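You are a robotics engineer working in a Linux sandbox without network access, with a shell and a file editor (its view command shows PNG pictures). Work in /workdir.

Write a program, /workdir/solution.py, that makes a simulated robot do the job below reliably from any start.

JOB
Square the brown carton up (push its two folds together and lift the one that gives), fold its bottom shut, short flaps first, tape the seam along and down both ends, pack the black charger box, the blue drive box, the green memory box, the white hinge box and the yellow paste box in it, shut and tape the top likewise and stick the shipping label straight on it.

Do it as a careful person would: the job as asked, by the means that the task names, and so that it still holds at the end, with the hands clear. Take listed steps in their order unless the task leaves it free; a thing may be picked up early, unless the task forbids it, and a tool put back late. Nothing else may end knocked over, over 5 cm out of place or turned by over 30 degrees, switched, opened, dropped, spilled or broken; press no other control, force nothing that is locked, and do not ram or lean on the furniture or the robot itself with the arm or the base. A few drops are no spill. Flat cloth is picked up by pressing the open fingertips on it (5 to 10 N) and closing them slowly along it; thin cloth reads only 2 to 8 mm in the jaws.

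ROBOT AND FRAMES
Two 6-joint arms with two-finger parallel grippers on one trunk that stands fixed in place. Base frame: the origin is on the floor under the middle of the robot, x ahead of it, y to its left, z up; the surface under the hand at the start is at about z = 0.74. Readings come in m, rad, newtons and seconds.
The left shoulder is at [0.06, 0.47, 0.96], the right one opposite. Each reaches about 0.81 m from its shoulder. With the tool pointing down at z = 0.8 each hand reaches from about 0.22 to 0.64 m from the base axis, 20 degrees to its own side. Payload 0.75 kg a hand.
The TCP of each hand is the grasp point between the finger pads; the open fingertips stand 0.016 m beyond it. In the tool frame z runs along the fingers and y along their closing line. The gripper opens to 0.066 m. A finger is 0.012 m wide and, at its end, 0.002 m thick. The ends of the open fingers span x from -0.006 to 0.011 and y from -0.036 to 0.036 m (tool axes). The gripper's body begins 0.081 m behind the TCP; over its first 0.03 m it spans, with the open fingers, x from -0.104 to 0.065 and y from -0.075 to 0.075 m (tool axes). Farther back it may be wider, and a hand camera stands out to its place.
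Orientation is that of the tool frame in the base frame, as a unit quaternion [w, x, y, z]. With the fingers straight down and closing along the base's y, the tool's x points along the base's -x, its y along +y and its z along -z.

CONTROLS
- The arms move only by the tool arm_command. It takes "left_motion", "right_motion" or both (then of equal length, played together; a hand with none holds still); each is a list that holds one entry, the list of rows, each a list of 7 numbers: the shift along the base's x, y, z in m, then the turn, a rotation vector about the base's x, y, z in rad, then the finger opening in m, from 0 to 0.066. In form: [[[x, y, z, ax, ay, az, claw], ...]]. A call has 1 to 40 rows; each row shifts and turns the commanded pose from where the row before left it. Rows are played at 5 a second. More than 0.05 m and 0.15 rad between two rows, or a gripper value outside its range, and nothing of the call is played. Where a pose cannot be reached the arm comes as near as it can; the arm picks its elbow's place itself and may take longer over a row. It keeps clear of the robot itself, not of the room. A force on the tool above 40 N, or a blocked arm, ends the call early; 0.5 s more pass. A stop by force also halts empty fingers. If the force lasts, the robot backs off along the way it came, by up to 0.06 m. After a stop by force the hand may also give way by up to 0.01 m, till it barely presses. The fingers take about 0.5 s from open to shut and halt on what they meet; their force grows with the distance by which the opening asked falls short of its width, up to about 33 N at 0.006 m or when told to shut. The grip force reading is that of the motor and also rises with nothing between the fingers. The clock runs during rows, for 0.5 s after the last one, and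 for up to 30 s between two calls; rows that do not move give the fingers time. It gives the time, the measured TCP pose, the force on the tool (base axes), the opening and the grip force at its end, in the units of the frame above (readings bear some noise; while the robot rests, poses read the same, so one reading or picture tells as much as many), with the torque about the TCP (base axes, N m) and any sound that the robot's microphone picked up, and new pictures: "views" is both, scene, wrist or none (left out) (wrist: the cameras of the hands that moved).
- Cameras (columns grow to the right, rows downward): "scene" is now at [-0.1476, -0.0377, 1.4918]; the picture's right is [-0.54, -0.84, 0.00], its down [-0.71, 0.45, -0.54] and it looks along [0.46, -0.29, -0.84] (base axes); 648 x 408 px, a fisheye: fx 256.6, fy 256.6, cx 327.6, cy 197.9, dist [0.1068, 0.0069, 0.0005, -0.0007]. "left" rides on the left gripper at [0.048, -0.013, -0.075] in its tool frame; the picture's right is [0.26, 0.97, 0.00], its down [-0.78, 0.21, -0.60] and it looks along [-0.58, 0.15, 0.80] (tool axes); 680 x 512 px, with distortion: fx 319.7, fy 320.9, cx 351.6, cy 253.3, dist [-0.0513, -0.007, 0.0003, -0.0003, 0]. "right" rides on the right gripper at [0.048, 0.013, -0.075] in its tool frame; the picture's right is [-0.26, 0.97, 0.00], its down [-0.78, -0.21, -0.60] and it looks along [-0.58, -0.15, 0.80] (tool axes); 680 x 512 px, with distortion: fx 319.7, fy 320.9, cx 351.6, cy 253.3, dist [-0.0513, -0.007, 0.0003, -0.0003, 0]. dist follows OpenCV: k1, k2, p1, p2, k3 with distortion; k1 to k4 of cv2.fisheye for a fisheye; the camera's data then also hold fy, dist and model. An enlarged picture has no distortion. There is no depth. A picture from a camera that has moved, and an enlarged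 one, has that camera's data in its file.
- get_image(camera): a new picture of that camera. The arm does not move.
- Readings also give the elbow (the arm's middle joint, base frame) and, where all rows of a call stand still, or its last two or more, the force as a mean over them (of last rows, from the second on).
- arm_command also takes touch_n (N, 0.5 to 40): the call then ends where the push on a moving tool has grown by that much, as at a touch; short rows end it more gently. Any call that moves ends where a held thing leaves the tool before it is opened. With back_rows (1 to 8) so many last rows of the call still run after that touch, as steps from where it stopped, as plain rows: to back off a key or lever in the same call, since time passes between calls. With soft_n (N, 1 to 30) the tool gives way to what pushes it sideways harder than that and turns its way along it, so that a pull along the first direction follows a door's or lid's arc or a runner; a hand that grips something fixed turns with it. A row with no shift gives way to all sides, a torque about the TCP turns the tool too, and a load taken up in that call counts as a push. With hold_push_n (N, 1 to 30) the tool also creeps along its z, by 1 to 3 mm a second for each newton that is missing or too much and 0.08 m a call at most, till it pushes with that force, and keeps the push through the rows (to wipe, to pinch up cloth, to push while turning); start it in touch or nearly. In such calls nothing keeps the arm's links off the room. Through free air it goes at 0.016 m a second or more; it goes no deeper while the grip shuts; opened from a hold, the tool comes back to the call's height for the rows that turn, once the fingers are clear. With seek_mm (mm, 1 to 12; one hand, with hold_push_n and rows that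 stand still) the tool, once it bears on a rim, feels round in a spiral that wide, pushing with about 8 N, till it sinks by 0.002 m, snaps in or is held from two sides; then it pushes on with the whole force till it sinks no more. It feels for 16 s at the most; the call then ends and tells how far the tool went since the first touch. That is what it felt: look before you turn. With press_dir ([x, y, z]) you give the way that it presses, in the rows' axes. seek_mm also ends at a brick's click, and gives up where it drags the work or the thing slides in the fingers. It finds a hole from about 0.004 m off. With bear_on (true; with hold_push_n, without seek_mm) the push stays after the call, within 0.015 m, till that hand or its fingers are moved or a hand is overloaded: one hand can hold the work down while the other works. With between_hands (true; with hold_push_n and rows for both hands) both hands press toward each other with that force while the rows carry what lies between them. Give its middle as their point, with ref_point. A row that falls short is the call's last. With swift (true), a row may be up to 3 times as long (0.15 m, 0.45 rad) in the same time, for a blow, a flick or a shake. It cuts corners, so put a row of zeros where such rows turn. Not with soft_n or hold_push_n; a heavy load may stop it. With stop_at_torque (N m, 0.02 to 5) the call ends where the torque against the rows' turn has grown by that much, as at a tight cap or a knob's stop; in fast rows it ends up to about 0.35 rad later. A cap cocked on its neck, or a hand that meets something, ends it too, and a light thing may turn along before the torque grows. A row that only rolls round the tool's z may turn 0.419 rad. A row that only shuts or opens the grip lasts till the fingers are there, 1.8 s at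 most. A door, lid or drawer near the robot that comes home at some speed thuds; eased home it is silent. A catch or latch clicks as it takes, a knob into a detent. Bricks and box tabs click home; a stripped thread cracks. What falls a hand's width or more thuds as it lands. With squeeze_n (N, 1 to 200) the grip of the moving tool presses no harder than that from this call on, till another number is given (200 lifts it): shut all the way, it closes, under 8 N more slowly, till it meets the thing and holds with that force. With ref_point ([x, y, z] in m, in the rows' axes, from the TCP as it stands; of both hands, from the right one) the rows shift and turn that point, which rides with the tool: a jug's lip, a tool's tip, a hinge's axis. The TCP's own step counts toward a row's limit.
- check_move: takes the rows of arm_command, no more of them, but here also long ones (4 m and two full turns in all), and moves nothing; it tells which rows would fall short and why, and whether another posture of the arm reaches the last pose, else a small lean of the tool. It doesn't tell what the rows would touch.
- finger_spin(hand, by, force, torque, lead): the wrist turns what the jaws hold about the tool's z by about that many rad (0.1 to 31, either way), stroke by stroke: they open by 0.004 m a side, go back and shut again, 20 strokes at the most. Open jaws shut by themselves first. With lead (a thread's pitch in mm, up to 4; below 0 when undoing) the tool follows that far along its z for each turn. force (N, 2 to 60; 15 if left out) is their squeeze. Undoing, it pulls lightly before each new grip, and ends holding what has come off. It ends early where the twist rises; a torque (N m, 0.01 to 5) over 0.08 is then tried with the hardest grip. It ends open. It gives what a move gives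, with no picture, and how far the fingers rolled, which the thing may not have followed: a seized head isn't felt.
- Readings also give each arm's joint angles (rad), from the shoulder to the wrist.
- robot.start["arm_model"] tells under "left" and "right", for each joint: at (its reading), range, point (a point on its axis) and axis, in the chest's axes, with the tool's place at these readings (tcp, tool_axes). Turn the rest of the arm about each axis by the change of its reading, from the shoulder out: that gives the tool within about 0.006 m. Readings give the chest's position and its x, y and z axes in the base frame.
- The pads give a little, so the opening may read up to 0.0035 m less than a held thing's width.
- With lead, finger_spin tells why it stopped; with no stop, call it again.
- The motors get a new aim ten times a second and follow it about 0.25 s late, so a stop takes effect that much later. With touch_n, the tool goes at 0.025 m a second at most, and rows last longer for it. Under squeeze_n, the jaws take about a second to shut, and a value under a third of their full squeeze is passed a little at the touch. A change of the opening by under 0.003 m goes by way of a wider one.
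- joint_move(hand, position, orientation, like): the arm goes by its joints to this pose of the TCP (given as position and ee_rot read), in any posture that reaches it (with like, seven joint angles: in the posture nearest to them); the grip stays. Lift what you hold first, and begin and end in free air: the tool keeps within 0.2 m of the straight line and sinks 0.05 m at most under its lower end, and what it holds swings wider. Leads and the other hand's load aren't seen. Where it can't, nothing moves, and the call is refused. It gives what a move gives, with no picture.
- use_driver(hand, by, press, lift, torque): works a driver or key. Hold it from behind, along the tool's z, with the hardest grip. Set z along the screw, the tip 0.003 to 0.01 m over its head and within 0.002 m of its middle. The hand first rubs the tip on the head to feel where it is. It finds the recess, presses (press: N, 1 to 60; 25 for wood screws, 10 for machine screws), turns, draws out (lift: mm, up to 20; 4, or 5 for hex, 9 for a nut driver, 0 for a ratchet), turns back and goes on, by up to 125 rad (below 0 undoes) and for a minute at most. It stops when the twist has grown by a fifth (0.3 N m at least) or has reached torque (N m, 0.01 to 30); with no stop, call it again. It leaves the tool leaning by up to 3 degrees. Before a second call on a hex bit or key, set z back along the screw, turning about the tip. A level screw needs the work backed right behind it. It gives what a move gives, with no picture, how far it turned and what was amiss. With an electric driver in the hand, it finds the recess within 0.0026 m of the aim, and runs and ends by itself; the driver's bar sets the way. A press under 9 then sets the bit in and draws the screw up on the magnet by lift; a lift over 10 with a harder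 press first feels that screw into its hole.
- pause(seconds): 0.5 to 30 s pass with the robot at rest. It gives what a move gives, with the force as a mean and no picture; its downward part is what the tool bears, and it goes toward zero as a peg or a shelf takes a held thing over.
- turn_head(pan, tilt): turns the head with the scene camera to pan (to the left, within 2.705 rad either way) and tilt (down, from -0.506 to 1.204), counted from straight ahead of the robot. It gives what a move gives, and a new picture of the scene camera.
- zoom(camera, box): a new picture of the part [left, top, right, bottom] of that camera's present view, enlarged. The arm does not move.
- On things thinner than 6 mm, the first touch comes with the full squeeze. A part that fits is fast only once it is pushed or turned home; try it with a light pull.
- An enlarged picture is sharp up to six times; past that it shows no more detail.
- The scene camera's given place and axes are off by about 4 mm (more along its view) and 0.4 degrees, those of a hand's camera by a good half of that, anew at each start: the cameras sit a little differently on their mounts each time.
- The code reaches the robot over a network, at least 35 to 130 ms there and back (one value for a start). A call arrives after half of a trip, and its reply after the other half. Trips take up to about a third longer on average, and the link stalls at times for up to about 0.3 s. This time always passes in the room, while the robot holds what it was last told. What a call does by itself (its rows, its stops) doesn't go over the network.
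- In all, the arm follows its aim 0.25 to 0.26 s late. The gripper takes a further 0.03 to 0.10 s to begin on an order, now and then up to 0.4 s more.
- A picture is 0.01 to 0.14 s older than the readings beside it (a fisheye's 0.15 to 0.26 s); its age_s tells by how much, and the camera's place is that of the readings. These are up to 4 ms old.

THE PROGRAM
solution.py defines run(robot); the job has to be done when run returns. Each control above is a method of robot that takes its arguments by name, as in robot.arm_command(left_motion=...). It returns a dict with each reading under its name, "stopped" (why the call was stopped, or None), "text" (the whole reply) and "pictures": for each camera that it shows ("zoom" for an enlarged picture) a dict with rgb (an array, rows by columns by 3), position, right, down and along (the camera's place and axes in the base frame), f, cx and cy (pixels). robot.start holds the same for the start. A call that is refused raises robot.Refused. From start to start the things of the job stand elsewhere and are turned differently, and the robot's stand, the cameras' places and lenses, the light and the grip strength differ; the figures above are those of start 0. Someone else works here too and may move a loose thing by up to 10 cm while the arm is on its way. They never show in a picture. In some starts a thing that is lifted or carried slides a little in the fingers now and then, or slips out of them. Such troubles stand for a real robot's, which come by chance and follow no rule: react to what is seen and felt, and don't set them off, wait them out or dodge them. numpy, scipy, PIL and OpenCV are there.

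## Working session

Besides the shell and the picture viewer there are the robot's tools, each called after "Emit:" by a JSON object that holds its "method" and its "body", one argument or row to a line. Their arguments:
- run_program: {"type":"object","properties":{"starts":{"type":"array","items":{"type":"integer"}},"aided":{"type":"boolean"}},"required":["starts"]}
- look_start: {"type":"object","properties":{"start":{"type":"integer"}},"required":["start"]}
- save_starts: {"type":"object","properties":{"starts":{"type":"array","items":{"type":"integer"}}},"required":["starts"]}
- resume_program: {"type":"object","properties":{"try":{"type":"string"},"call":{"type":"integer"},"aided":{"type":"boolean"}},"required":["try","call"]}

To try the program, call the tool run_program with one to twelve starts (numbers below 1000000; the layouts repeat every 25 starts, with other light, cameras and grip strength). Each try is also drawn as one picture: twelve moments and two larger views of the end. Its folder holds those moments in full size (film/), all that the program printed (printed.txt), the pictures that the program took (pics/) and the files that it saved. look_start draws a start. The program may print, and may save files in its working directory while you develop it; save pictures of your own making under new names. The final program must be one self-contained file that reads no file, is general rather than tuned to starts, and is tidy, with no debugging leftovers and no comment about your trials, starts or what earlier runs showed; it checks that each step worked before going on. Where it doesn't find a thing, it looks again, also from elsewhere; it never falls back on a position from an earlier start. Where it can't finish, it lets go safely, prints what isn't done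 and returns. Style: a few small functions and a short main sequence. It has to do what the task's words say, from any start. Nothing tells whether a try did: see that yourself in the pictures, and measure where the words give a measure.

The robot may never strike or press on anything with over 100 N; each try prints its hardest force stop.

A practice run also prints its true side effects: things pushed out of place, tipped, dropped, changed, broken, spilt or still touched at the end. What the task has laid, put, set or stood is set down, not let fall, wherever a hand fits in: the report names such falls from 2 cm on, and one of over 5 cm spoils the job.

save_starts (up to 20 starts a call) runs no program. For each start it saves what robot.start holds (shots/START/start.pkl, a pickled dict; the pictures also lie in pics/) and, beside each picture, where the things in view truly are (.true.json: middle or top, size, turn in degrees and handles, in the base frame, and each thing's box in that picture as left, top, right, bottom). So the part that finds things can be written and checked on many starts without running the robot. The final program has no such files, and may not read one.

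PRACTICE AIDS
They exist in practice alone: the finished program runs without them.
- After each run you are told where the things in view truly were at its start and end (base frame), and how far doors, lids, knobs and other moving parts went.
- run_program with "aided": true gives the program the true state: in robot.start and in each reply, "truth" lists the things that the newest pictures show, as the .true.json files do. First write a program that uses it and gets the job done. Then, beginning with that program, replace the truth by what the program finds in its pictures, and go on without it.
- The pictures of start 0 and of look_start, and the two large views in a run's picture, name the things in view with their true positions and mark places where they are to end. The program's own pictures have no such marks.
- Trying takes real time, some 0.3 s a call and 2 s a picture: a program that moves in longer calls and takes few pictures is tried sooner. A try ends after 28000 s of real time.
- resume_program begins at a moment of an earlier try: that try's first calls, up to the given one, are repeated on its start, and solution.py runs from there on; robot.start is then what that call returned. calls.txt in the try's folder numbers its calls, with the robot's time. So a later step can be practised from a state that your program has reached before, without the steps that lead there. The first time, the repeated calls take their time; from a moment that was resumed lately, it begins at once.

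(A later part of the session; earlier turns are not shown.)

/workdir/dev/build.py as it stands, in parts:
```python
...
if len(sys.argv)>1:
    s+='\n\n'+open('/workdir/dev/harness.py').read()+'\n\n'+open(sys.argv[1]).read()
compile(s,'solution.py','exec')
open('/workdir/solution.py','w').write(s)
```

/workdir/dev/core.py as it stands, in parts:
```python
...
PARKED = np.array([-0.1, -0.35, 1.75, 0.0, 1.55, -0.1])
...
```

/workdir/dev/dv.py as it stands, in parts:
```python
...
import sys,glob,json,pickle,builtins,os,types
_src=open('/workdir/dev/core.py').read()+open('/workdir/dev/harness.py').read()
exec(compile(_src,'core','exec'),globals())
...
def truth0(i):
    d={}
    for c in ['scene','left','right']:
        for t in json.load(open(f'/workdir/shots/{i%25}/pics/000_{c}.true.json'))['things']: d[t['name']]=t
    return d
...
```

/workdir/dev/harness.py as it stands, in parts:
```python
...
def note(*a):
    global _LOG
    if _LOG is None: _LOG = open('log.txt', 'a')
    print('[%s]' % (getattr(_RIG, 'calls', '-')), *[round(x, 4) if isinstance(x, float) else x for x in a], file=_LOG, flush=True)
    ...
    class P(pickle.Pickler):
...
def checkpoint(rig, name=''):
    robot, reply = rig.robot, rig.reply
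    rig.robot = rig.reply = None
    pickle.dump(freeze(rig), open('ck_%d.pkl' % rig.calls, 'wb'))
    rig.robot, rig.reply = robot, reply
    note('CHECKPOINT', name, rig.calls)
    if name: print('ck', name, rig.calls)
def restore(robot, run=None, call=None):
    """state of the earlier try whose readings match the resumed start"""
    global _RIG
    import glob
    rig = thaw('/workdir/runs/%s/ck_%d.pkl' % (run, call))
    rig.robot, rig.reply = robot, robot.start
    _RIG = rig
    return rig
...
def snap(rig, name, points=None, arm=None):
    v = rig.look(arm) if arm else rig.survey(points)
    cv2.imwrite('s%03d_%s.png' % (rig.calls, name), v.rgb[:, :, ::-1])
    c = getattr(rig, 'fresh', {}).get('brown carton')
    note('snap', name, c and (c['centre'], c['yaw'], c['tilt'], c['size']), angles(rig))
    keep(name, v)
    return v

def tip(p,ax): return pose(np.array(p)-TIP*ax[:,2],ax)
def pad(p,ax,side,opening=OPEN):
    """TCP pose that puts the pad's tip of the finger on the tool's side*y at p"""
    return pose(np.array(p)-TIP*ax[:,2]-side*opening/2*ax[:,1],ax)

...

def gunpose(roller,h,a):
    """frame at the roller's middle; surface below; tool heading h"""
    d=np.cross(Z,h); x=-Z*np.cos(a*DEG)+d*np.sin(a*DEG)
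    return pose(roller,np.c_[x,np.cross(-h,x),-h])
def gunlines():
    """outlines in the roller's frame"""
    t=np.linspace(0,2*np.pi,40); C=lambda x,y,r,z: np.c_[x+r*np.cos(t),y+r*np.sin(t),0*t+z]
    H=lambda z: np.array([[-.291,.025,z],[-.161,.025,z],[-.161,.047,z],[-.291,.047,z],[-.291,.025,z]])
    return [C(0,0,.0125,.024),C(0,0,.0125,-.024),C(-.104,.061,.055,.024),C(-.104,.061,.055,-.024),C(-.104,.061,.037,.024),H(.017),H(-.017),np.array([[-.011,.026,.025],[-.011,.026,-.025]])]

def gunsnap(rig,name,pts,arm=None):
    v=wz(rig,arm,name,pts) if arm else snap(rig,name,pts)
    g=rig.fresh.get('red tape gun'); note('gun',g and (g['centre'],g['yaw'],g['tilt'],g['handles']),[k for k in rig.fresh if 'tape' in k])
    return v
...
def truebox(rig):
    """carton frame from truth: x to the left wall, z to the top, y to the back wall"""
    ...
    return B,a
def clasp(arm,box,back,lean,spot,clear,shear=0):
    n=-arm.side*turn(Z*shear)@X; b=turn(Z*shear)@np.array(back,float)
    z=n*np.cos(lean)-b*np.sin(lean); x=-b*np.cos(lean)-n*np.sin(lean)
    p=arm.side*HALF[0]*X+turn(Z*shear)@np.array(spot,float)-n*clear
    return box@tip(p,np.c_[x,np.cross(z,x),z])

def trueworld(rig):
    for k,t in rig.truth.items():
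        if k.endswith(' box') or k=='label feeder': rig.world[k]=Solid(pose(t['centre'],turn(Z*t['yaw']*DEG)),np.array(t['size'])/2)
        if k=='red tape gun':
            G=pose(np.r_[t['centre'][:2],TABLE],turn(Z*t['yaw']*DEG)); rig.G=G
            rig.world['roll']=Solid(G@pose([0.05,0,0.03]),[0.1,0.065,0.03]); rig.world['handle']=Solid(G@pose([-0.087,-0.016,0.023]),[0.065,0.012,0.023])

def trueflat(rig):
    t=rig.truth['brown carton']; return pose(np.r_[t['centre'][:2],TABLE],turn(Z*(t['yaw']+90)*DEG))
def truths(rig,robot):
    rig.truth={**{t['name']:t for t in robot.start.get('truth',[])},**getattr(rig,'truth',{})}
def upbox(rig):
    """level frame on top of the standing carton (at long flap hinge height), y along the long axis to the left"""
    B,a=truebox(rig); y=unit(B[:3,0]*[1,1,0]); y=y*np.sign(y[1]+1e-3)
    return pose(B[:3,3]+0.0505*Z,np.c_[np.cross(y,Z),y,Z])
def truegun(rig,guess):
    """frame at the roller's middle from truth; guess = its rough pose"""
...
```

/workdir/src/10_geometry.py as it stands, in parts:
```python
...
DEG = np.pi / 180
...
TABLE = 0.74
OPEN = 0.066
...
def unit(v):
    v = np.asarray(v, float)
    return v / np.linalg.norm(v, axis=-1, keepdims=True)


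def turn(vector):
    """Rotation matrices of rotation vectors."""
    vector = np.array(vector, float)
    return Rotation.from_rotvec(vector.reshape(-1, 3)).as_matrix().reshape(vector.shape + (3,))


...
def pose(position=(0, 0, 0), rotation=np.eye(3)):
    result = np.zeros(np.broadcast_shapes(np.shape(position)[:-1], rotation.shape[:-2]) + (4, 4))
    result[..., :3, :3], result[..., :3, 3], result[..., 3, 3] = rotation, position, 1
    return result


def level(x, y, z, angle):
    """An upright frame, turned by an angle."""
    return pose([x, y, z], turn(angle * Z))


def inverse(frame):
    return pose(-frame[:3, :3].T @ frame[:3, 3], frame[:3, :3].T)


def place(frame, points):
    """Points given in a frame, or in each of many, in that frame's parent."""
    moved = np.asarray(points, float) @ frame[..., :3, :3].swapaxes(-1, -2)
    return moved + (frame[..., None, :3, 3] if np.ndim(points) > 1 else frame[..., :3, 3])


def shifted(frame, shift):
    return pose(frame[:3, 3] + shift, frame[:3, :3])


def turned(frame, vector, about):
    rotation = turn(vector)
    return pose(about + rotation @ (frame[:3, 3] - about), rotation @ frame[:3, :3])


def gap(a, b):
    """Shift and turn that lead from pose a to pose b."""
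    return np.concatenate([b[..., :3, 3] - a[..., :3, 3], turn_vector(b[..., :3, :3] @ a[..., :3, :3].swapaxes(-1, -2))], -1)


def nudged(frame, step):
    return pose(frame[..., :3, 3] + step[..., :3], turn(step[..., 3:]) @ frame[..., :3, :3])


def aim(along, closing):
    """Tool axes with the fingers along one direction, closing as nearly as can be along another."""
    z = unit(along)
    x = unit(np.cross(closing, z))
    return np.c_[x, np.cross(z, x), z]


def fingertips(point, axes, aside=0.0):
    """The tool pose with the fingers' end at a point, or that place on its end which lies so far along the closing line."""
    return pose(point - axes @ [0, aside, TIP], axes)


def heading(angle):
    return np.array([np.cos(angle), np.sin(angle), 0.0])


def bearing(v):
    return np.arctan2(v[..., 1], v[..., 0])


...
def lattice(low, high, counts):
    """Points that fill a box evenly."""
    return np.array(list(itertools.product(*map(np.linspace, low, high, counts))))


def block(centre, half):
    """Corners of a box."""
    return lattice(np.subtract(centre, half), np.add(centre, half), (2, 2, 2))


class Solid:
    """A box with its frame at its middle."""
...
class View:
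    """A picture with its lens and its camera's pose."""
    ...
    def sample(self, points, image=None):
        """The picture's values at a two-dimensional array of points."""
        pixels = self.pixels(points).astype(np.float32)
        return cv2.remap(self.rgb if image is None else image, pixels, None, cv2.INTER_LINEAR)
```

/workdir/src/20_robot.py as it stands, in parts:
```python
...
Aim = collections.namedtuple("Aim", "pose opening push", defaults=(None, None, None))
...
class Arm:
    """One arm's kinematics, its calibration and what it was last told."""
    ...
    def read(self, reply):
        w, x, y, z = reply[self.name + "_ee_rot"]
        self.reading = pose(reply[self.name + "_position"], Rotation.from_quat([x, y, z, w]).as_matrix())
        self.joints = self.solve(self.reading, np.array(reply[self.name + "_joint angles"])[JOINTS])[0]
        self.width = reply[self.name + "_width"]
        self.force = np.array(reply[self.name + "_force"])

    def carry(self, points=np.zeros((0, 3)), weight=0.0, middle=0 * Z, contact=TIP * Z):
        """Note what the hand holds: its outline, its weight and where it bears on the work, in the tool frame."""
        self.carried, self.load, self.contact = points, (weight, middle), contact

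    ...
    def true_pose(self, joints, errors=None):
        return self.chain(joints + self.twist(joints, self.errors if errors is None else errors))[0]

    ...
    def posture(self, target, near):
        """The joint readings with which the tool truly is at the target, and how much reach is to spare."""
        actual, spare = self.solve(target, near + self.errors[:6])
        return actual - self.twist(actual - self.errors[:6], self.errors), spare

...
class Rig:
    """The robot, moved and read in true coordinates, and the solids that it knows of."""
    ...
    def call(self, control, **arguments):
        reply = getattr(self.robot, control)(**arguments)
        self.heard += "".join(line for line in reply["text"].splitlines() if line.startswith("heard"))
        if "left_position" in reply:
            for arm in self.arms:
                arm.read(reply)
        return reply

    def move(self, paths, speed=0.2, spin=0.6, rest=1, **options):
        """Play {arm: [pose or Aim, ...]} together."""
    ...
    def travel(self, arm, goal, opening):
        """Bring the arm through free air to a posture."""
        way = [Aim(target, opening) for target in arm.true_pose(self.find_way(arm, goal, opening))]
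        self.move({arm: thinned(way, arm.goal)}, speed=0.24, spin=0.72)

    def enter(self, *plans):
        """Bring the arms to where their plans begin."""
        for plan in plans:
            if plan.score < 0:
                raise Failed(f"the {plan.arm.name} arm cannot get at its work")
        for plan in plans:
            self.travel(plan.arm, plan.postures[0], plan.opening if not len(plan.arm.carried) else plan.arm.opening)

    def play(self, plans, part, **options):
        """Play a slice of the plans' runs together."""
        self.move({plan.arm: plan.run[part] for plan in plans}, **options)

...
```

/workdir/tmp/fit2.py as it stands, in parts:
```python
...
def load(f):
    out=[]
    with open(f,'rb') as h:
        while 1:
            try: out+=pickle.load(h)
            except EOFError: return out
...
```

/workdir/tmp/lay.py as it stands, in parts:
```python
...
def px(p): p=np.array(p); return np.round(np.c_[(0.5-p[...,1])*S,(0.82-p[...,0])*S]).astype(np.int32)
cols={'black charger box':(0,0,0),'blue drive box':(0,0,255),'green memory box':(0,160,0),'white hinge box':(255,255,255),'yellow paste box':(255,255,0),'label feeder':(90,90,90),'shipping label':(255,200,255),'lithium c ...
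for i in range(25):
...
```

View /workdir/tmp/a.png

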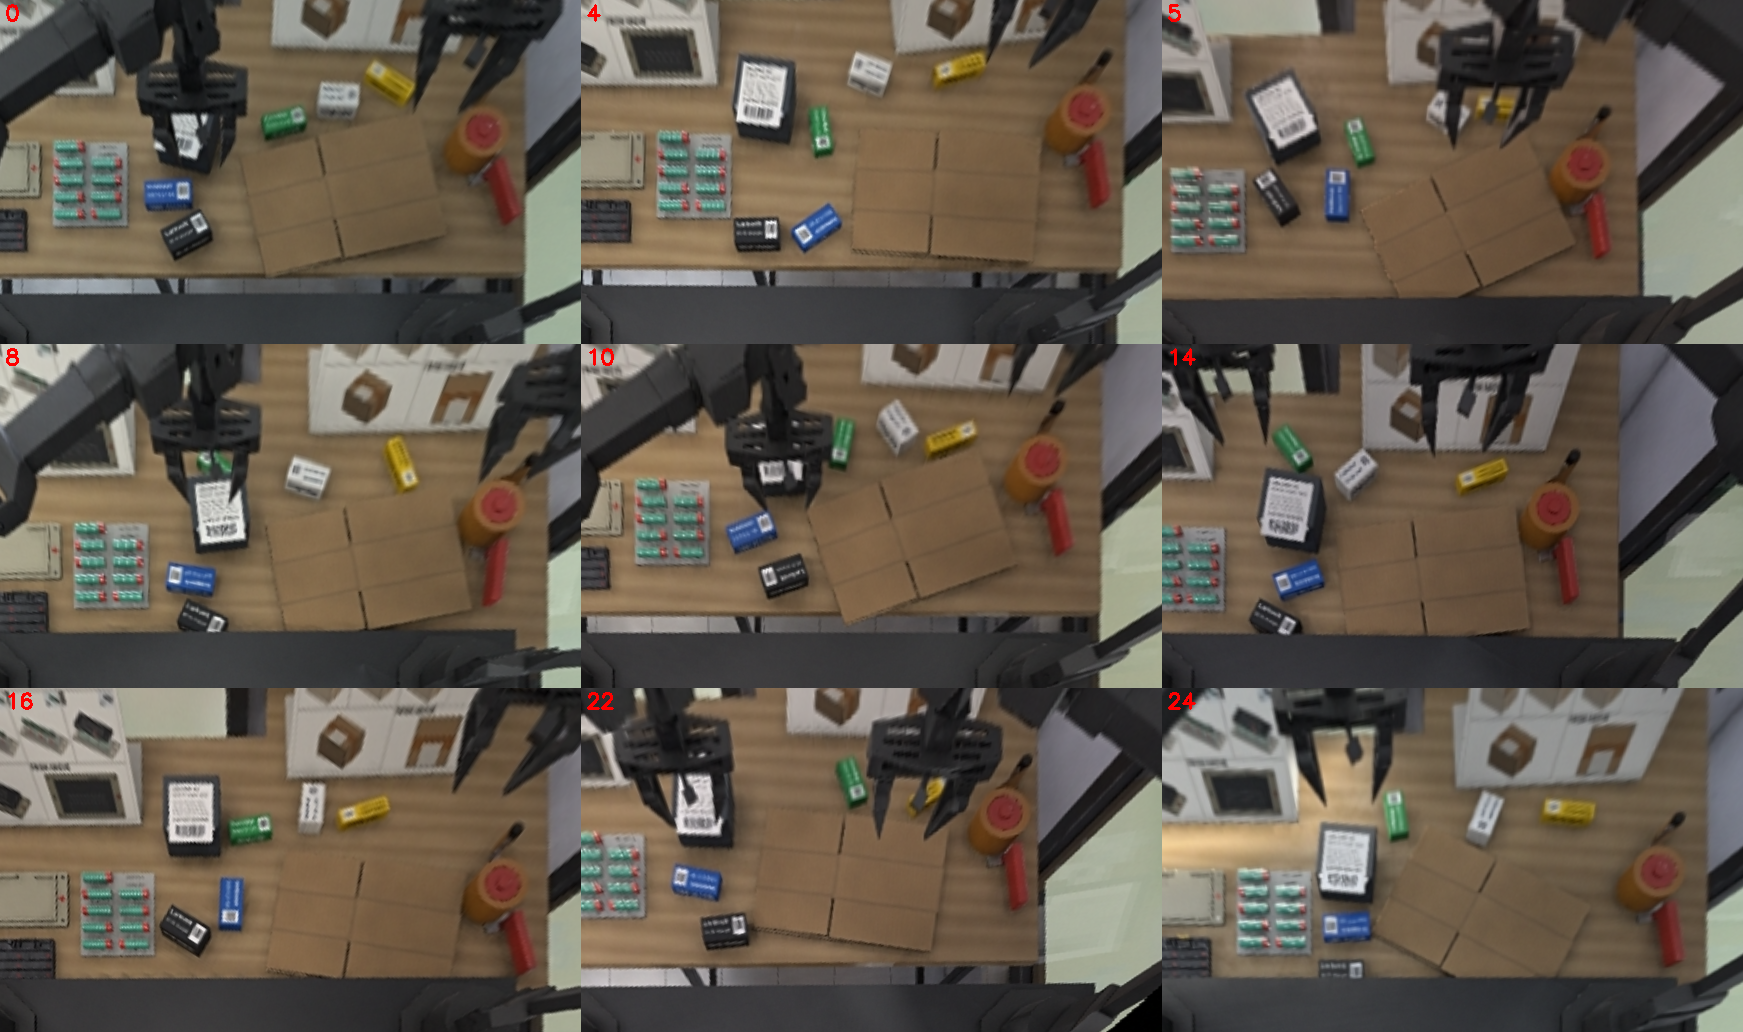

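```bash
cd /workdir
cat > src/40_things.py <<'E'


# ---------------------------------------------------------------- the things of the job

CARD, FLAP = 0.0035, 0.091
LENGTH, BREADTH, DEPTH = 0.24, 0.18, 0.101
BODY = np.array([BREADTH / 2 + CARD, LENGTH / 2 + CARD, DEPTH / 2])
BOXES = {"blue drive box": (0.105, 0.052, 0.022), "green memory box": (0.095, 0.042, 0.019),
         "black charger box": (0.1, 0.055, 0.036), "white hinge box": (0.085, 0.05, 0.028),
         "yellow paste box": (0.11, 0.032, 0.022)}
LABEL, FEEDER = np.array([0.12, 0.091]), np.array([0.118, 0.12, 0.075])
# The tape gun as it lies on its side, x from handle to roller: the middles and sizes of its parts.
ROLLER, ROLLER_RADIUS = np.array([0.139, -0.052, 0.029]), 0.0125
ROLL, ROLL_RADIUS = np.array([0.035, 0.009, 0.029]), 0.055
HANDLE, HANDLE_HALF = np.array([-0.087, -0.016, 0.029]), np.array([0.065, 0.011, 0.017])
GUN_WEIGHT = 4.5


class Carton:
    """The squared carton: the spot under its middle (y along it, to the left) and how often it has been tumbled."""

    def __init__(self, spot):
        self.spot, self.tumbles = spot, 0
        self.beyond = {"bottom": FLAP, "top": FLAP}

    def height(self, tumbles):
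        """The height of its middle after so many quarter turns, the first of which brings the bottom up."""
        return (BODY[0], BODY[2] + FLAP, BODY[0], BODY[2] + CARD)[tumbles]

    @property
    def body(self):
        """The frame at its middle, with z toward its bottom."""
        return self.spot @ pose(self.height(self.tumbles) * Z, turn((self.tumbles - 1) * np.pi / 2 * Y))

    @property
    def lid(self):
        """The level frame between the hinges of the upper long flaps."""
        return shifted(self.spot, (self.height(self.tumbles) + BODY[2]) * Z)

    @property
    def upper(self):
        return "bottom" if self.tumbles < 2 else "top"

    def distance(self, points):
        bottom, top = self.beyond["bottom"], self.beyond["top"]
        return Solid(self.body @ pose((bottom - top) / 2 * Z), BODY + (bottom + top) / 2 * Z).distance(points)


class Gun:
    """The tape gun where it lies."""

    def __init__(self, frame):
        self.frame = frame

    def distance(self, points):
        local = place(inverse(self.frame), points)
        rounds = [np.maximum(np.linalg.norm((local - middle)[..., :2], axis=-1) - radius, local[..., 2] - 0.06)
                  for middle, radius in ((ROLL, ROLL_RADIUS), (ROLLER - [0.015, -0.008, 0], 0.03))]
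        return np.min(rounds + [Solid(pose(HANDLE), HANDLE_HALF).distance(local)], axis=0)


def ring(middle, radius, count=12):
    """Points round a level circle."""
    angles = np.arange(count) * 2 * np.pi / count
    return middle + radius * np.c_[np.cos(angles), np.sin(angles), 0 * angles]


GUN_OUTLINE = np.vstack([ring(middle + side * 0.027 * Z, radius, count) for side in (-1, 1) for middle, radius, count in
                         ((ROLL, ROLL_RADIUS, 12), (ROLLER, ROLLER_RADIUS, 6))] + [lattice(HANDLE - HANDLE_HALF, HANDLE + HANDLE_HALF, (5, 2, 2))])
E
cat > src/60_carton.py <<'E'


# ---------------------------------------------------------------- squaring, tumbling and folding the carton

def slanted(tilt, toward, closing):
    """Tool axes that point down, and by so many degrees toward a level direction."""
    return aim(np.sin(tilt * DEG) * toward - np.cos(tilt * DEG) * Z, closing)


def at_left_fold(flat, tilt, swing, roll, along, out=0.0, up=0.0012):
    axes = turn(swing * DEG * Z) @ slanted(tilt, -Y, roll * Y)
    return flat @ fingertips([along, LENGTH / 2 + out, up], axes, roll * 0.002)


def at_right_fold(flat, tilt, swing, roll, along, angle=2, out=0.0, up=0.0):
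    """The pose with one finger on the right fold, the wall under it raised to an angle."""
    wall, normal = turn(-angle * DEG * X) @ -Y, turn(-angle * DEG * X) @ Z
    inset = np.interp(angle, [30, 90], [0, 1]) * (CARD * normal + np.interp(angle, [90, 135], [0.004, 0.009]) * wall)
    point = [along, -LENGTH / 2, 0.0027 + up] + (BREADTH + out) * wall - inset
    return flat @ fingertips(point, turn(swing * DEG * Z) @ slanted(tilt, Y, roll * Y), -roll * 0.015)


def plan_squaring(rig, flat):
    """Where along the folds, and how, both hands can bear on them."""
    def left_run(**grasp):
        return [at_left_fold(flat, **grasp, out=out, up=up) for out, up in ((0.02, 0.09), (0.01, 0.012), (0, 0.002))]

    def right_run(**grasp):
        return ([at_right_fold(flat, **grasp, out=0.007, up=up) for up in (0.09, 0)]
                + [at_right_fold(flat, **grasp, angle=angle) for angle in (2, 45, 90, 135)])

    options = []
    for along in (0, -0.02, 0.02, -0.035):
        common = dict(touch=("table", "carton"), roll=(1, -1), along=(along,), swing=(0, 12, -12, 24, -24))
        options.append([rig.plan(rig.left, left_run, 0.004, tilt=(36, 42, 30), **common),
                        rig.plan(rig.right, right_run, 0.03, tilt=(22, 17), **common)])
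    return max(options, key=lambda plans: min(plan.score for plan in plans) - 3 * abs(plans[0].choice["along"]))


def feel_table(rig, poses):
    """Touch the table with each hand at these poses; tell how much higher than reckoned it is there."""
    rig.move({arm: [shifted(low, 0.012 * Z)] for arm, low in poses.items()}, rest=0)
    rig.move({arm: [shifted(low, -0.009 * Z)] for arm, low in poses.items()}, speed=0.03, rest=3)
    return [arm.pose[2, 3] - low[2, 3] for arm, low in poses.items()]


def raise_fold(rig, flat, plans, slide):
    """Push the two folds together, lift the right one till the walls stand, and slide the tube to the right."""
    left, right = (plan.choice for plan in plans)
    rig.enter(*plans)
    lifts = feel_table(rig, {rig.left: at_left_fold(flat, **left, out=0.01, up=0),
                             rig.right: at_right_fold(flat, **right, out=0.007, up=-0.009)})

    def stage(angle, slid=0.0):
        frame, wall = flat @ pose(-slid * Y), turn(-angle * DEG * X) @ -Y
        push = -np.interp(angle, [15, 40], [16, 12]) * wall + 4 * min(angle / 52, 1) * np.cross(wall, X)
        counter = -push[1] * np.interp(angle, [50, 80], [1, 0.3]) * Y
        return (Aim(at_left_fold(shifted(frame, lifts[0] * Z), **left), None, flat[:3, :3] @ counter),
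                Aim(at_right_fold(shifted(frame, lifts[1] * Z), **right, angle=angle), None, flat[:3, :3] @ push))

    rig.move({arm: [shifted(arm.goal, (aim.pose - arm.goal)[2, 3] * Z), aim.pose, aim] for arm, aim in zip(rig.arms, stage(2))},
             speed=0.03, rest=2)
    rig.move(dict(zip(rig.arms, zip(*(stage(angle) for angle in range(5, 81, 5))))), speed=0.07, rest=2)
    return flat @ pose(-slide * Y)


def set_creases(rig, flat, grasp, begin, seconds):
    """Fold the tube well past square and hold it there, so that it springs back to square."""
    def stage(angle, force, out=0.0):
        push = force * (np.interp(angle, [90, 125], [0.35, 0]) * Y - Z)
        return Aim(at_right_fold(flat, **grasp, angle=angle, out=out), None, flat[:3, :3] @ push)

    rig.move({rig.right: [stage(angle, 11) for angle in np.linspace(begin, 135, 11)]}, speed=0.1)
    rig.call("pause", seconds=seconds)
    rig.move({rig.right: [stage(angle, 4) for angle in range(130, 89, -5)] + [stage(84, 0), stage(78, 0, 0.035)]}, speed=0.12)


def square_up(rig, flat):
    plans = plan_squaring(rig, flat)
    flat = raise_fold(rig, flat, plans, 0.0)
    rig.move({rig.left: [Aim(at_left_fold(flat, **plans[0].choice, out=out, up=up), None, 0 * Z)
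                         for out, up in ((0.005, 0.004), (0.03, 0.1), (0.16, 0.2))]})
    set_creases(rig, flat, plans[1].choice, 85, 16)
    rig.world["carton"] = Carton(flat)
    return rig.world["carton"]


def tumble(rig, carton, spot):
    """Clasp the carton by its end walls, give it a quarter turn away from the robot and set it down on a spot."""
    lying = carton.tumbles % 2 == 0
    begin = shifted(carton.spot, carton.height(carton.tumbles) * Z)
    end = shifted(spot, carton.height(carton.tumbles + 1) * Z)
    above = [shifted(frame, (TABLE + 0.215 - frame[2, 3]) * Z) for frame in (begin, end)]
    way = [nudged(above[0], gap(*above) * share) @ pose(rotation=turn(share * np.pi / 2 * Y)) for share in np.linspace(0, 1, 7)]
    end = end @ pose(rotation=turn(np.pi / 2 * Y))
    plans, solid = [], rig.world.pop("carton")
    for arm in rig.arms[::-1]:
        def run(lean, height):
            inward = -arm.side * Y
            axes = aim(inward * np.cos(lean * DEG) + X * np.sin(lean * DEG), arm.side * Z)
            hold = lambda frame, force, off=0.0: Aim(frame @ fingertips(height * Z - (BODY[1] + off) * inward, axes), None,
                                                     force * frame[:3, :3] @ inward)
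            return ([hold(shifted(begin, 0.04 * Z), 0, 0.045), hold(begin, 0, 0.02), hold(begin, 1), hold(begin, 7)]
                    + [hold(frame, 7) for frame in way + [shifted(end, 0.02 * Z), end]]
                    + [hold(end, 0), hold(end, 0, 0.025), hold(shifted(end, 0.04 * Z), 0, 0.04)])

        plans.append(rig.plan(arm, run, OPEN if lying else 0.055, beside=plans[0] if plans else None,
                              lean=(25, 33, 15, 42, 5, -10), height=(0.025, 0.035, 0.01) if lying else (0.0,)))
    rig.world["carton"] = solid
    rig.enter(*plans)
    for part, speed in ((np.s_[1:2], 0.15), (np.s_[2:4], 0.04), (np.s_[4:-4], 0.14), (np.s_[-4:-2], 0.04), (np.s_[-2:], 0.1)):
        rig.play(plans, part, speed=speed)
    carton.spot, carton.tumbles = spot, carton.tumbles + 1


def on_flap(hinge, outward, angle, reach, off=0.0):
    """A point on the outer face of a flap that is folded by an angle, and that face's normal."""
    along = Z * np.cos(angle * DEG) - outward * np.sin(angle * DEG)
    normal = outward * np.cos(angle * DEG) + Z * np.sin(angle * DEG)
    return hinge + reach * along + (CARD + off) * normal, normal


def fold_short_flaps(rig, carton, angle):
    """Fold both short flaps so far in that they spring back to level; the open jaws straddle the end walls."""
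    lid, plans = carton.lid, []
    carton.beyond[carton.upper] = -0.09
    for arm in rig.arms[::-1]:
        def run(tilt, lean, roll):
            outward = arm.side * Y
            axes = slanted(tilt, -outward, roll * outward) @ turn(lean * DEG * Y)

            def at(fold, force, off=0.0):
                point, normal = on_flap(outward * LENGTH / 2 - CARD * Z, outward, fold, 0.05, off + 0.002 * (fold < 60))
                return Aim(lid @ fingertips(point, axes, -roll * OPEN / 2), None, -force * lid[:3, :3] @ normal)

            folds = np.linspace(0, angle, 11)
            return ([shifted(at(0, 0, 0.04).pose, 0.03 * Z), at(0, 0, 0.012)]
                    + [at(fold, np.interp(fold, [0, 30, 150], [0, 2, 6.5])) for fold in folds]
                    + [at(fold, force) for fold, force in ((125, 3), (105, 1), (85, 0))] + [at(70, 0, 0.05)])

        plans.append(rig.plan(arm, run, OPEN, beside=plans[0] if plans else None, touch=("carton",),
                              tilt=(24, 28), lean=(0, 12, -12), roll=(1, -1)))
    carton.beyond[carton.upper] = FLAP
    rig.enter(*plans)
    rig.play(plans, np.s_[1:2])
    rig.play(plans, np.s_[2:-4], speed=0.05, rest=5)
    snap(rig, "short", block(lid[:3, 3], [0.14, 0.16, 0.1]))
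    rig.play(plans, np.s_[-4:], speed=0.08)


def fold_long_flaps(rig, carton):
    """Fold both long flaps down at once, the left hand on the far one; they spring back half way."""
    lid, plans = carton.lid, []
    carton.beyond[carton.upper] = 0.0
    for arm in rig.arms[::-1]:
        def run(tilt, swing):
            outward = arm.side * X
            toward = heading(swing * DEG - (np.pi / 2 + 0.35 if arm is rig.left else 0))
            axes = slanted(tilt, toward, np.cross(Z, toward))

            def at(fold, force, off=0.0):
                point, normal = on_flap(outward * BREADTH / 2 + 0.05 * Y, outward, fold, 0.068, off + 0.003)
                return Aim(lid @ fingertips(point, axes), None, -force * lid[:3, :3] @ normal)

            return ([shifted(at(0, 0, 0.025).pose, 0.04 * Z), at(0, 0, 0.012)]
                    + [at(fold, fold / 13) for fold in range(0, 91, 15)] + [at(70, 2), at(50, 0), at(40, 0, 0.02)])

        plans.append(rig.plan(arm, run, 0.0, beside=plans[0] if plans else None, touch=("carton",),
                              tilt=(42, 48, 35), swing=(0, 20, -20, 40)))
    carton.beyond[carton.upper] = FLAP
    rig.enter(*plans)
    rig.play(plans, np.s_[1:2])
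    rig.play(plans, np.s_[2:-3], speed=0.05, rest=5)
    snap(rig, "long", block(lid[:3, 3], [0.14, 0.16, 0.1]))
    rig.play(plans, np.s_[-3:], speed=0.08)
    carton.beyond[carton.upper] = 0.06
E
cat > src/70_tape.py <<'E'


# ---------------------------------------------------------------- taping

# The tool's pose on the lying gun's handle, and how far the gun then droops till its handle rests on the gripper.
GUN_GRASP = fingertips([-0.062, -0.02, 0.002], aim(-Z, -Y))
DROOP = 47 * DEG
WALL, TOP = BODY[1] + ROLLER_RADIUS, CARD + ROLLER_RADIUS
# The roller's way in the lid's frame: y, z, the gun's lean in degrees, and its push along y and z in newtons.
UP_THE_END = [(-0.19, -0.02, 30, 0, 0), (-0.155, -0.055, 38, 0, 0), (-WALL, -0.055, 38, 1, 0), (-WALL, -0.055, 38, 6.5, 0),
              (-WALL, -0.004, 38, 6.5, 0), (-0.134, 0.01, 36, 4, 0), (-0.128, 0.021, 34, 2, 0), (-0.117, TOP, 32, 2, -5),
              (-0.05, TOP, 22, 2, -5)]
DOWN_THE_END = [(0.0, TOP, 5, 2, -5), (0.06, TOP, -25, 2, -5), (0.11, TOP, -52, 2, -5), (0.124, TOP, -54, 2, -4),
                (0.136, 0.008, -54, 1, -2), (0.139, -0.006, -54, 0, -1), (WALL, -0.008, -54, -6.5, -1), (WALL, -0.04, -54, -6.5, -1)]
CUT = [(0.14, -0.042, -54, 0, 0), (0.141, -0.062, -48, 0, -1), (0.143, -0.061, -26, -2, -1)]
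AWAY = [(0.16, -0.05, -30, 0, 0), (0.17, 0.05, -30, 0, 0), (0.0, 0.08, 0, 0, 0)]


def gun_pose(lid, y, z, lean):
    """The gun's frame with its roller over the seam's line."""
    return lid @ pose([0, y, z], turn(lean * DEG * X) @ np.c_[-Z, -Y, -X]) @ pose(-ROLLER)


def take_hold(arm, hold):
    """Note that the hand has the gun, with the tool at this pose in the gun's frame."""
    arm.hold = hold
    arm.carry(place(inverse(hold), GUN_OUTLINE), GUN_WEIGHT, place(inverse(hold), ROLL), place(inverse(hold), ROLLER))


def take_gun(rig):
    arm, grasp = rig.right, rig.world["gun"].frame @ GUN_GRASP
    plan = rig.plan(arm, lambda: [shifted(grasp, 0.1 * Z), grasp, shifted(grasp, 0.22 * Z)], 0.045, touch=("gun", "table"))
    rig.enter(plan)
    rig.play([plan], np.s_[1:2], speed=0.1, rest=2)
    rig.grip(arm, 0)
    take_hold(arm, turned(GUN_GRASP, -DROOP * Y, GUN_GRASP[:3, 3]))
    rig.play([plan], np.s_[2:], speed=0.1, rest=3)
    rig.gun_home = rig.world.pop("gun")


def put_gun_back(rig):
    """Set the gun's head on the table, and let the table turn it level between the fingers."""
    arm, home = rig.right, rig.gun_home.frame
    grip, foot = arm.hold[:3, 3], ROLLER * [1, 0, 0] + 0.01 * X

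    def lowered(droop):
        return home @ pose(foot + turn(droop * Y) @ (grip - foot), GUN_GRASP[:3, :3])

    run = [shifted(lowered(DROOP), 0.06 * Z)] + [lowered(droop) for droop in np.linspace(DROOP, 0, 7)]
    rig.travel(arm, rig.plan(arm, lambda: run[:1], 0.022).postures[0], 0.0)
    rig.move({arm: run[1:]}, speed=0.06, rest=2)
    arm.carry()
    rig.grip(arm, 0.045)
    rig.move({arm: [shifted(arm.goal, 0.12 * Z)]})
    rig.world["gun"] = rig.gun_home


def plan_roller(rig, carton, way, **options):
    lid = carton.lid
    run = [Aim(gun_pose(lid, y, z, lean) @ rig.right.hold, None, lid[:3, :3] @ [0, *push]) for y, z, lean, *push in way]
    return rig.plan(rig.right, lambda: run, 0.022, touch=("carton", "table"), **options)


def plan_hold_shut(rig, carton, beside):
    """The left hand's open fingers come down on both long flaps."""
    lid = carton.lid

    def run(tilt, along):
        at = lambda up, force: Aim(lid @ fingertips([0, along, up], slanted(tilt, -Y, X)), None, -force * Z)
        return [at(0.085, 0), at(0.05, 0), at(0.03, 6), at(0.005, 17), at(0.005, 0), at(0.06, 0)]

    return rig.plan(rig.left, run, OPEN, touch=("carton",), beside=beside, tilt=(45, 38, 52), along=(0.06, 0.08))


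def plan_hold_down(rig, carton, beside):
    """The left hand's shut fingers bear on the far flap, beside the gun's way."""
    lid = carton.lid

    def run(tilt, swing, across, along, roll):
        toward = heading((swing - 90) * DEG)
        axes = slanted(tilt, toward, np.cross(Z, toward)) @ turn(roll * DEG * Z)
        at = lambda up, force: Aim(lid @ fingertips([across, along, up], axes), None, -force * Z)
        return [at(0.05, 0), at(0.006, 0), at(0.005, 18), at(0.005, 0), at(0.05, 0)]

    return rig.plan(rig.left, run, 0.0, touch=("carton",), beside=beside, tilt=(45, 35, 55), swing=(-30, -15, -45, -60, 0),
                    across=(0.055, 0.065, 0.075), along=(0.06, 0.08, 0.1), roll=(0, 90, -90))


def tape_seam(rig, carton):
    """Roll one strip up the right end wall, along the seam and down the left end wall, and cut it."""
    take_gun(rig)
    carton.beyond[carton.upper] = CARD
    first = plan_roller(rig, carton, UP_THE_END)
    shut = plan_hold_shut(rig, carton, first)
    carton.beyond[carton.upper] = 0.06
    rig.enter(first, shut)
    rig.play([shut], np.s_[1:4], speed=0.05, rest=2)
    carton.beyond[carton.upper] = CARD
    find_carton(rig, carton)
    take_hold(rig.right, find_hold(rig))
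    first = plan_roller(rig, carton, UP_THE_END, onward=True)
    rig.play([first], np.s_[:2], speed=0.08)
    rig.play([first], np.s_[2:], speed=0.035)
    checkpoint(rig, "wall1")
    tape_on(rig, carton, shut)


def tape_on(rig, carton, shut):
    rig.play([shut], np.s_[4:], speed=0.1)
    second = plan_roller(rig, carton, DOWN_THE_END + CUT + AWAY[:2], onward=True)
    down = plan_hold_down(rig, carton, second)
    rig.enter(down)
    rig.play([down], np.s_[1:3], speed=0.05)
    rig.play([second], np.s_[:len(DOWN_THE_END)], speed=0.04, spin=0.4)
    checkpoint(rig, "wall2")
    snap(rig, "wall2", block(place(carton.lid, [0, 0.12, 0]), [0.08, 0.08, 0.08]))
    rig.play([second], np.s_[len(DOWN_THE_END):-2], speed=0.03, spin=0.25)
    snap(rig, "cut", block(place(carton.lid, [0, 0.12, 0]), [0.08, 0.08, 0.08]))
    rig.play([second], np.s_[-2:], speed=0.1)
    rig.play([down], np.s_[3:], speed=0.1)
    put_gun_back(rig)
E
cat > dev/truthsense.py <<'E'
def _around(carton): return block(carton.body[:3,3]+0.02*Z,[0.16,0.17,0.13])
def find_carton(rig,carton):
    snap(rig,'carton%d'%carton.tumbles,_around(carton)); B,a=truebox(rig)
    y=unit(B[:3,0]*[1,1,0]); y*=np.sign(y@carton.spot[:3,1]); new=level(B[0,3],B[1,3],TABLE,bearing(y)-np.pi/2)
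    g=gap(carton.spot,new); note('carton off',g[:2]*1000,g[5]/DEG,'h',(B[2,3]-carton.body[2,3])*1000,'wall',a/DEG); carton.spot=new; return a/DEG
def find_hold(rig):
    R=rig.right; g=R.pose@inverse(R.hold); snap(rig,'hold',block(place(g,[0.03,0,0.03]),[0.13,0.13,0.13]))
    return inverse(truegun(rig,g@pose(ROLLER))@pose(-ROLLER))@R.pose
def world_from_truth(rig,truth):
    for k in ('roll','handle'): rig.world.pop(k,None)
    for k,t in truth.items():
        if k in BOXES or k=='label feeder': rig.world[k]=Solid(pose(t['centre'],turn(Z*t['yaw']*DEG)),np.array(t['size'])/2)
        if k=='red tape gun': rig.world['gun']=Gun(level(*t['centre'][:2],TABLE,t['yaw']*DEG))
    x,y,_=rig.world['gun'].frame[:3,3]; B=turn(30*DEG*Y)
    rig.world['board']=Solid(pose([x+0.305,y+0.27,TABLE],B)@pose([0.01,0,0.17]),[0.01,0.18,0.17])
    rig.world['board2']=Solid(pose([x+0.225,y+1.0,TABLE],B)@pose([0.01,0,0.2]),[0.01,0.18,0.2])
def upgrade(rig):
    rig.heard=''
    for a in rig.arms:
        if not hasattr(a,'contact'): a.carry()
def layout_truth(i):
    import json; d={}
    for c in ['scene','left','right']:
        for t in json.load(open(f'/workdir/shots/{i%25}/pics/000_{c}.true.json'))['things']: d[t['name']]=t
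    if os.path.exists('/workdir/dev/extra_truth.json'): d={**json.load(open('/workdir/dev/extra_truth.json'))[str(i%25)],**d}
    return d
E
python3 - <<'E'
import re
s=open('/workdir/dev/build.py').read()
s=s.replace("open('/workdir/dev/harness.py').read()+'\\n\\n'","open('/workdir/dev/harness.py').read()+'\\n'+open('/workdir/dev/truthsense.py').read()+'\\n\\n'")
open('/workdir/dev/build.py','w').write(s)
s=open('/workdir/dev/dv.py').read()
s=s.replace("open('/workdir/dev/harness.py').read()","open('/workdir/dev/harness.py').read()+open('/workdir/dev/truthsense.py').read()")
open('/workdir/dev/dv.py','w').write(s)
s=open('/workdir/dev/harness.py').read()
# drop superseded helpers
for name in ('def tip(','def pad(','def gunpose(','def gunlines(','def clasp(','def trueworld(','def upbox(','def truths(','def gunsnap('):
    a=s.index(name); m=re.search(r'\n(?=[A-Za-z_])',s[a:]); s=s[:a]+s[a+m.end():]
s=s.replace("    robot, reply = rig.robot, rig.reply\n    rig.robot = rig.reply = None","    robot = rig.robot\n    rig.robot = None").replace("rig.robot, rig.reply = robot, reply","rig.robot = robot").replace("rig.robot, rig.reply = robot, robot.start","rig.robot = robot; upgrade(rig)")
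open('/workdir/dev/harness.py','w').write(s)
E
cat dev/build.py; python3 dev/build.py; python3 - <<'E'
# gun poses of all layouts from the start pictures
import sys,time; sys.path.insert(0,'/workdir/dev')
from dv import *
out={}
for i in range(25):
    st=pickle.load(open(f'/workdir/shots/{i}/start.pkl','rb')); v=View(st['pictures']['scene']); T=truth0(i)
    res=[]
    for z in (0.058,0.044):
        xs=np.arange(0.1,0.8,0.002); ys=np.arange(-0.95,-0.3,0.002); P=np.stack([*np.meshgrid(xs,ys),np.full((len(ys),len(xs)),TABLE+z)],-1)
        o=v.sample(P).astype(float); red=(o[...,0]>2.0*o[...,1])&(o[...,0]>50)&(o[...,2]>0.65*o[...,1]); red=ndimage.binary_opening(red,iterations=2)
        lab,n=ndimage.label(red); B=[P[lab==k][:,:2] for k in range(1,n+1) if (lab==k).sum()>150]; B.sort(key=lambda b:b[:,0].mean()); res.append(B)
    try:
        hub=res[0][-1].mean(0); hd=res[1][0].mean(0); assert len(res[0])==2
        yaw=bearing(hub-hd)-bearing(ROLL-HANDLE); c=hub-(turn(Z*yaw)@ROLL)[:2]
        print(i,c,round(yaw/DEG),'rel',c-T['brown carton']['centre'][:2],len(res[0][-1]),round(np.linalg.norm(hub-hd),3),[k for k in list(BOXES)+['label feeder'] if k not in T])
        out[i]={'red tape gun':dict(centre=[*c,0.77],yaw=yaw/DEG)}
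    except Exception as e: print(i,'none',len(res[0]),[k for k in list(BOXES)+['label feeder'] if k not in T]); out[i]={}
json.dump(out,open('/workdir/dev/extra_truth.json','w'))
E
```

```text
#!/usr/bin/env python3
"""build.py [exp.py] : concatenates src (+ harness + experiment) into solution.py"""
import sys,glob
s=''.join(open(f).read() for f in sorted(glob.glob('/workdir/src/*.py')))
open('/workdir/dev/core.py','w').write(s)
if len(sys.argv)>1:
    s+='\n\n'+open('/workdir/dev/harness.py').read()+'\n'+open('/workdir/dev/truthsense.py').read()+'\n\n'+open(sys.argv[1]).read()
compile(s,'solution.py','exec')
open('/workdir/solution.py','w').write(s)
0 [ 0.506 -0.592] 14 rel [ 0.085 -0.391] 830 0.129 []
1 [ 0.408 -0.725] 5 rel [-0.002 -0.45 ] 954 0.127 []
2 none 2 []
3 [ 0.4   -0.606] 5 rel [-0.01  -0.431] 906 0.125 []
4 none 2 ['label feeder']
5 none 2 ['label feeder']
6 none 2 []
7 none 2 ['label feeder']
8 [ 0.438 -0.612] -10 rel [ 0.092 -0.353] 927 0.133 []
9 [ 0.452 -0.608] 5 rel [-0.008 -0.433] 932 0.127 []
10 [ 0.539 -0.544] 8 rel [ 0.133 -0.365] 976 0.128 []
11 none 2 ['label feeder']
12 [ 0.489 -0.407] -5 rel [ 0.074 -0.359] 1056 0.13 ['label feeder']
13 [ 0.427 -0.467] 4 rel [ 0.06  -0.367] 950 0.129 ['label feeder']
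14 [ 0.433 -0.388] 5 rel [ 0.093 -0.351] 1001 0.129 []
15 [ 0.434 -0.622] 9 rel [ 0.047 -0.371] 975 0.127 ['label feeder']
16 none 2 ['label feeder']
17 [ 0.417 -0.47 ] 0 rel [ 0.034 -0.391] 1003 0.13 []
18 [ 0.407 -0.504] 6 rel [-0.003 -0.429] 950 0.126 []
19 [ 0.439 -0.462] 7 rel [-0.021 -0.437] 944 0.125 []
20 [ 0.5   -0.475] 6 rel [ 0.091 -0.382] 1038 0.131 ['label feeder']
21 [ 0.51  -0.496] 10 rel [ 0.124 -0.392] 981 0.132 ['label feeder']
22 [ 0.521 -0.456] 4 rel [ 0.051 -0.424] 990 0.13 []
23 [ 0.435 -0.535] -4 rel [ 0.071 -0.375] 1019 0.131 []
24 none 2 []
```

```bash
cd /workdir; cat > dev/sim.py <<'E'
"""offline kinematic stand-in: from sim import *; rig=layout(i)"""
import sys,glob,json,pickle,builtins,os,types,time
_src=''.join(open(f).read() for f in sorted(glob.glob('/workdir/src/*.py')))+open('/workdir/dev/harness.py').read()+open('/workdir/dev/truthsense.py').read()
exec(compile(_src,'core','exec'),globals())
LOG=[]
def note(*a): LOG.append(a)
def keep(*a,**k): pass
snap=checkpoint=wz=keep
def _fake(self,control,**k):
    self.calls=getattr(self,'calls',0)+1
    for a in self.arms:
        a.joints=a.plan; a.reading=a.command; a.width=a.opening
        if a.name+'_motion' in k: self.t=getattr(self,'t',0)+(0.2*len(k[a.name+'_motion'][0])+0.6)/sum('_motion' in x for x in k)
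    return {'stopped':None,'text':''}
Rig.call=_fake
_row=Arm.row
def _checked(self,aim):
    before=self.plan; r=_row(self,aim); q,sp=self.posture(aim.pose,self.plan)
    m=min(15*sp,(q-self.limits[0]).min(),(self.limits[1]-q).min(),0.9-np.abs(q-before).max())
    if m<0.02: LOG.append(('ROW',self.name,round(m,2),sys._getframe(3).f_code.co_name))
    return r
Arm.row=_checked
def find_carton(rig,carton): return 90
def find_hold(rig): return rig.right.hold
def layout(i):
    rig=Rig(types.SimpleNamespace(start=pickle.load(open(f'/workdir/shots/{i}/start.pkl','rb'))))
    for a in rig.arms: a.plan=a.joints=PARKED.copy(); a.goal=a.command=a.reading=a.true_pose(a.plan)
    T=layout_truth(i); c=T['brown carton']['centre']
    T.setdefault('red tape gun',dict(centre=[c[0]+0.02,c[1]-0.43,0.77],yaw=6))
    if 'label feeder' not in T:
        l=T['shipping label']; T['label feeder']=dict(centre=np.r_[(np.array(l['centre'])+0.023*heading((l['yaw']+90)*DEG))[:2],0.777],yaw=l['yaw'],size=[0.12,0.118,0.075])
    world_from_truth(rig,T); rig.truth=T; LOG.clear()
    return rig
def report(v=False):
    out=[]
    for a in LOG:
        if a[0]=='plan' and (v or a[3]<0.35): out.append('%s %s %.2f %s'%(a[1].split('.')[0],a[2][0],a[3],list(a[4].values()) if v else ''))
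        if a[0]=='way' and (a[3]<0.01 or v and a[2]): out.append('way %s %d %.3f'%a[1:4])
        if a[0]=='ROW' and str(a[1:2]+a[3:]) not in out: out.append(str(a[1:2]+a[3:]))
    LOG.clear(); return out
E
cat > tmp/t1.py <<'E'
import sys; sys.path.insert(0,'/workdir/dev')
from sim import *
for y,d in ((-0.12,130),(-0.16,125),(-0.2,120)):
    rig=layout(19); flat=trueflat(rig); t=time.time()
    try:
        c=square_up(rig,flat)
        spot=level(0.43,y,TABLE,(d-90)*DEG)
        tumble(rig,c,spot); fold_short_flaps(rig,c,150); fold_long_flaps(rig,c); tape_seam(rig,c)
    except Failed as e: print('FAILED',e)
    print(y,d,round(time.time()-t),round(rig.t),*report(True),sep=' | ')
E
python3 tmp/t1.py
```

```text
FAILED the right arm cannot get at its work
-0.12 | 130 | 2 | 29 | plan_squaring l 0.72 [30, -1, 0, 24] | plan_squaring r 0.90 [17, 1, 0, 0] | plan_squaring l 0.88 [36, 1, -0.02, -12] | plan_squaring r 0.90 [17, 1, -0.02, 0] | plan_squaring l 0.42 [30, 1, 0.02, 0] | plan_squaring r 0.82 [17, 1, 0.02, -12] | plan_squaring l 0.81 [30, 1, -0.035, -12] | plan_squaring r 0.90 [17, 1, -0.035, 0] | tumble r -0.83 [42, 0.01] | tumble l 0.87 [25, 0.035]
FAILED the right arm cannot get at its work
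-0.16 | 125 | 2 | 29 | plan_squaring l 0.72 [30, -1, 0, 24] | plan_squaring r 0.90 [17, 1, 0, 0] | plan_squaring l 0.88 [36, 1, -0.02, -12] | plan_squaring r 0.90 [17, 1, -0.02, 0] | plan_squaring l 0.42 [30, 1, 0.02, 0] | plan_squaring r 0.82 [17, 1, 0.02, -12] | plan_squaring l 0.81 [30, 1, -0.035, -12] | plan_squaring r 0.90 [17, 1, -0.035, 0] | tumble r -0.09 [42, 0.01] | tumble l 0.87 [25, 0.035]
FAILED the left arm cannot get at its work
-0.2 | 120 | 5 | 76 | plan_squaring l 0.72 [30, -1, 0, 24] | plan_squaring r 0.90 [17, 1, 0, 0] | plan_squaring l 0.88 [36, 1, -0.02, -12] | plan_squaring r 0.90 [17, 1, -0.02, 0] | plan_squaring l 0.42 [30, 1, 0.02, 0] | plan_squaring r 0.82 [17, 1, 0.02, -12] | plan_squaring l 0.81 [30, 1, -0.035, -12] | plan_squaring r 0.90 [17, 1, -0.035, 0] | tumble r 0.15 [42, 0.01] | tumble l 0.87 [25, 0.035] | way right 15 0.033 | way left 1 0.042 | fold_short_flaps r 0.90 [24, 12, 1] | fold_short_flaps l 0.90 [28, 0, 1] | way left 5 0.029 | fold_long_flaps r 0.56 [48, 20] | fold_long_flaps l -0.33 [48, 20]
```

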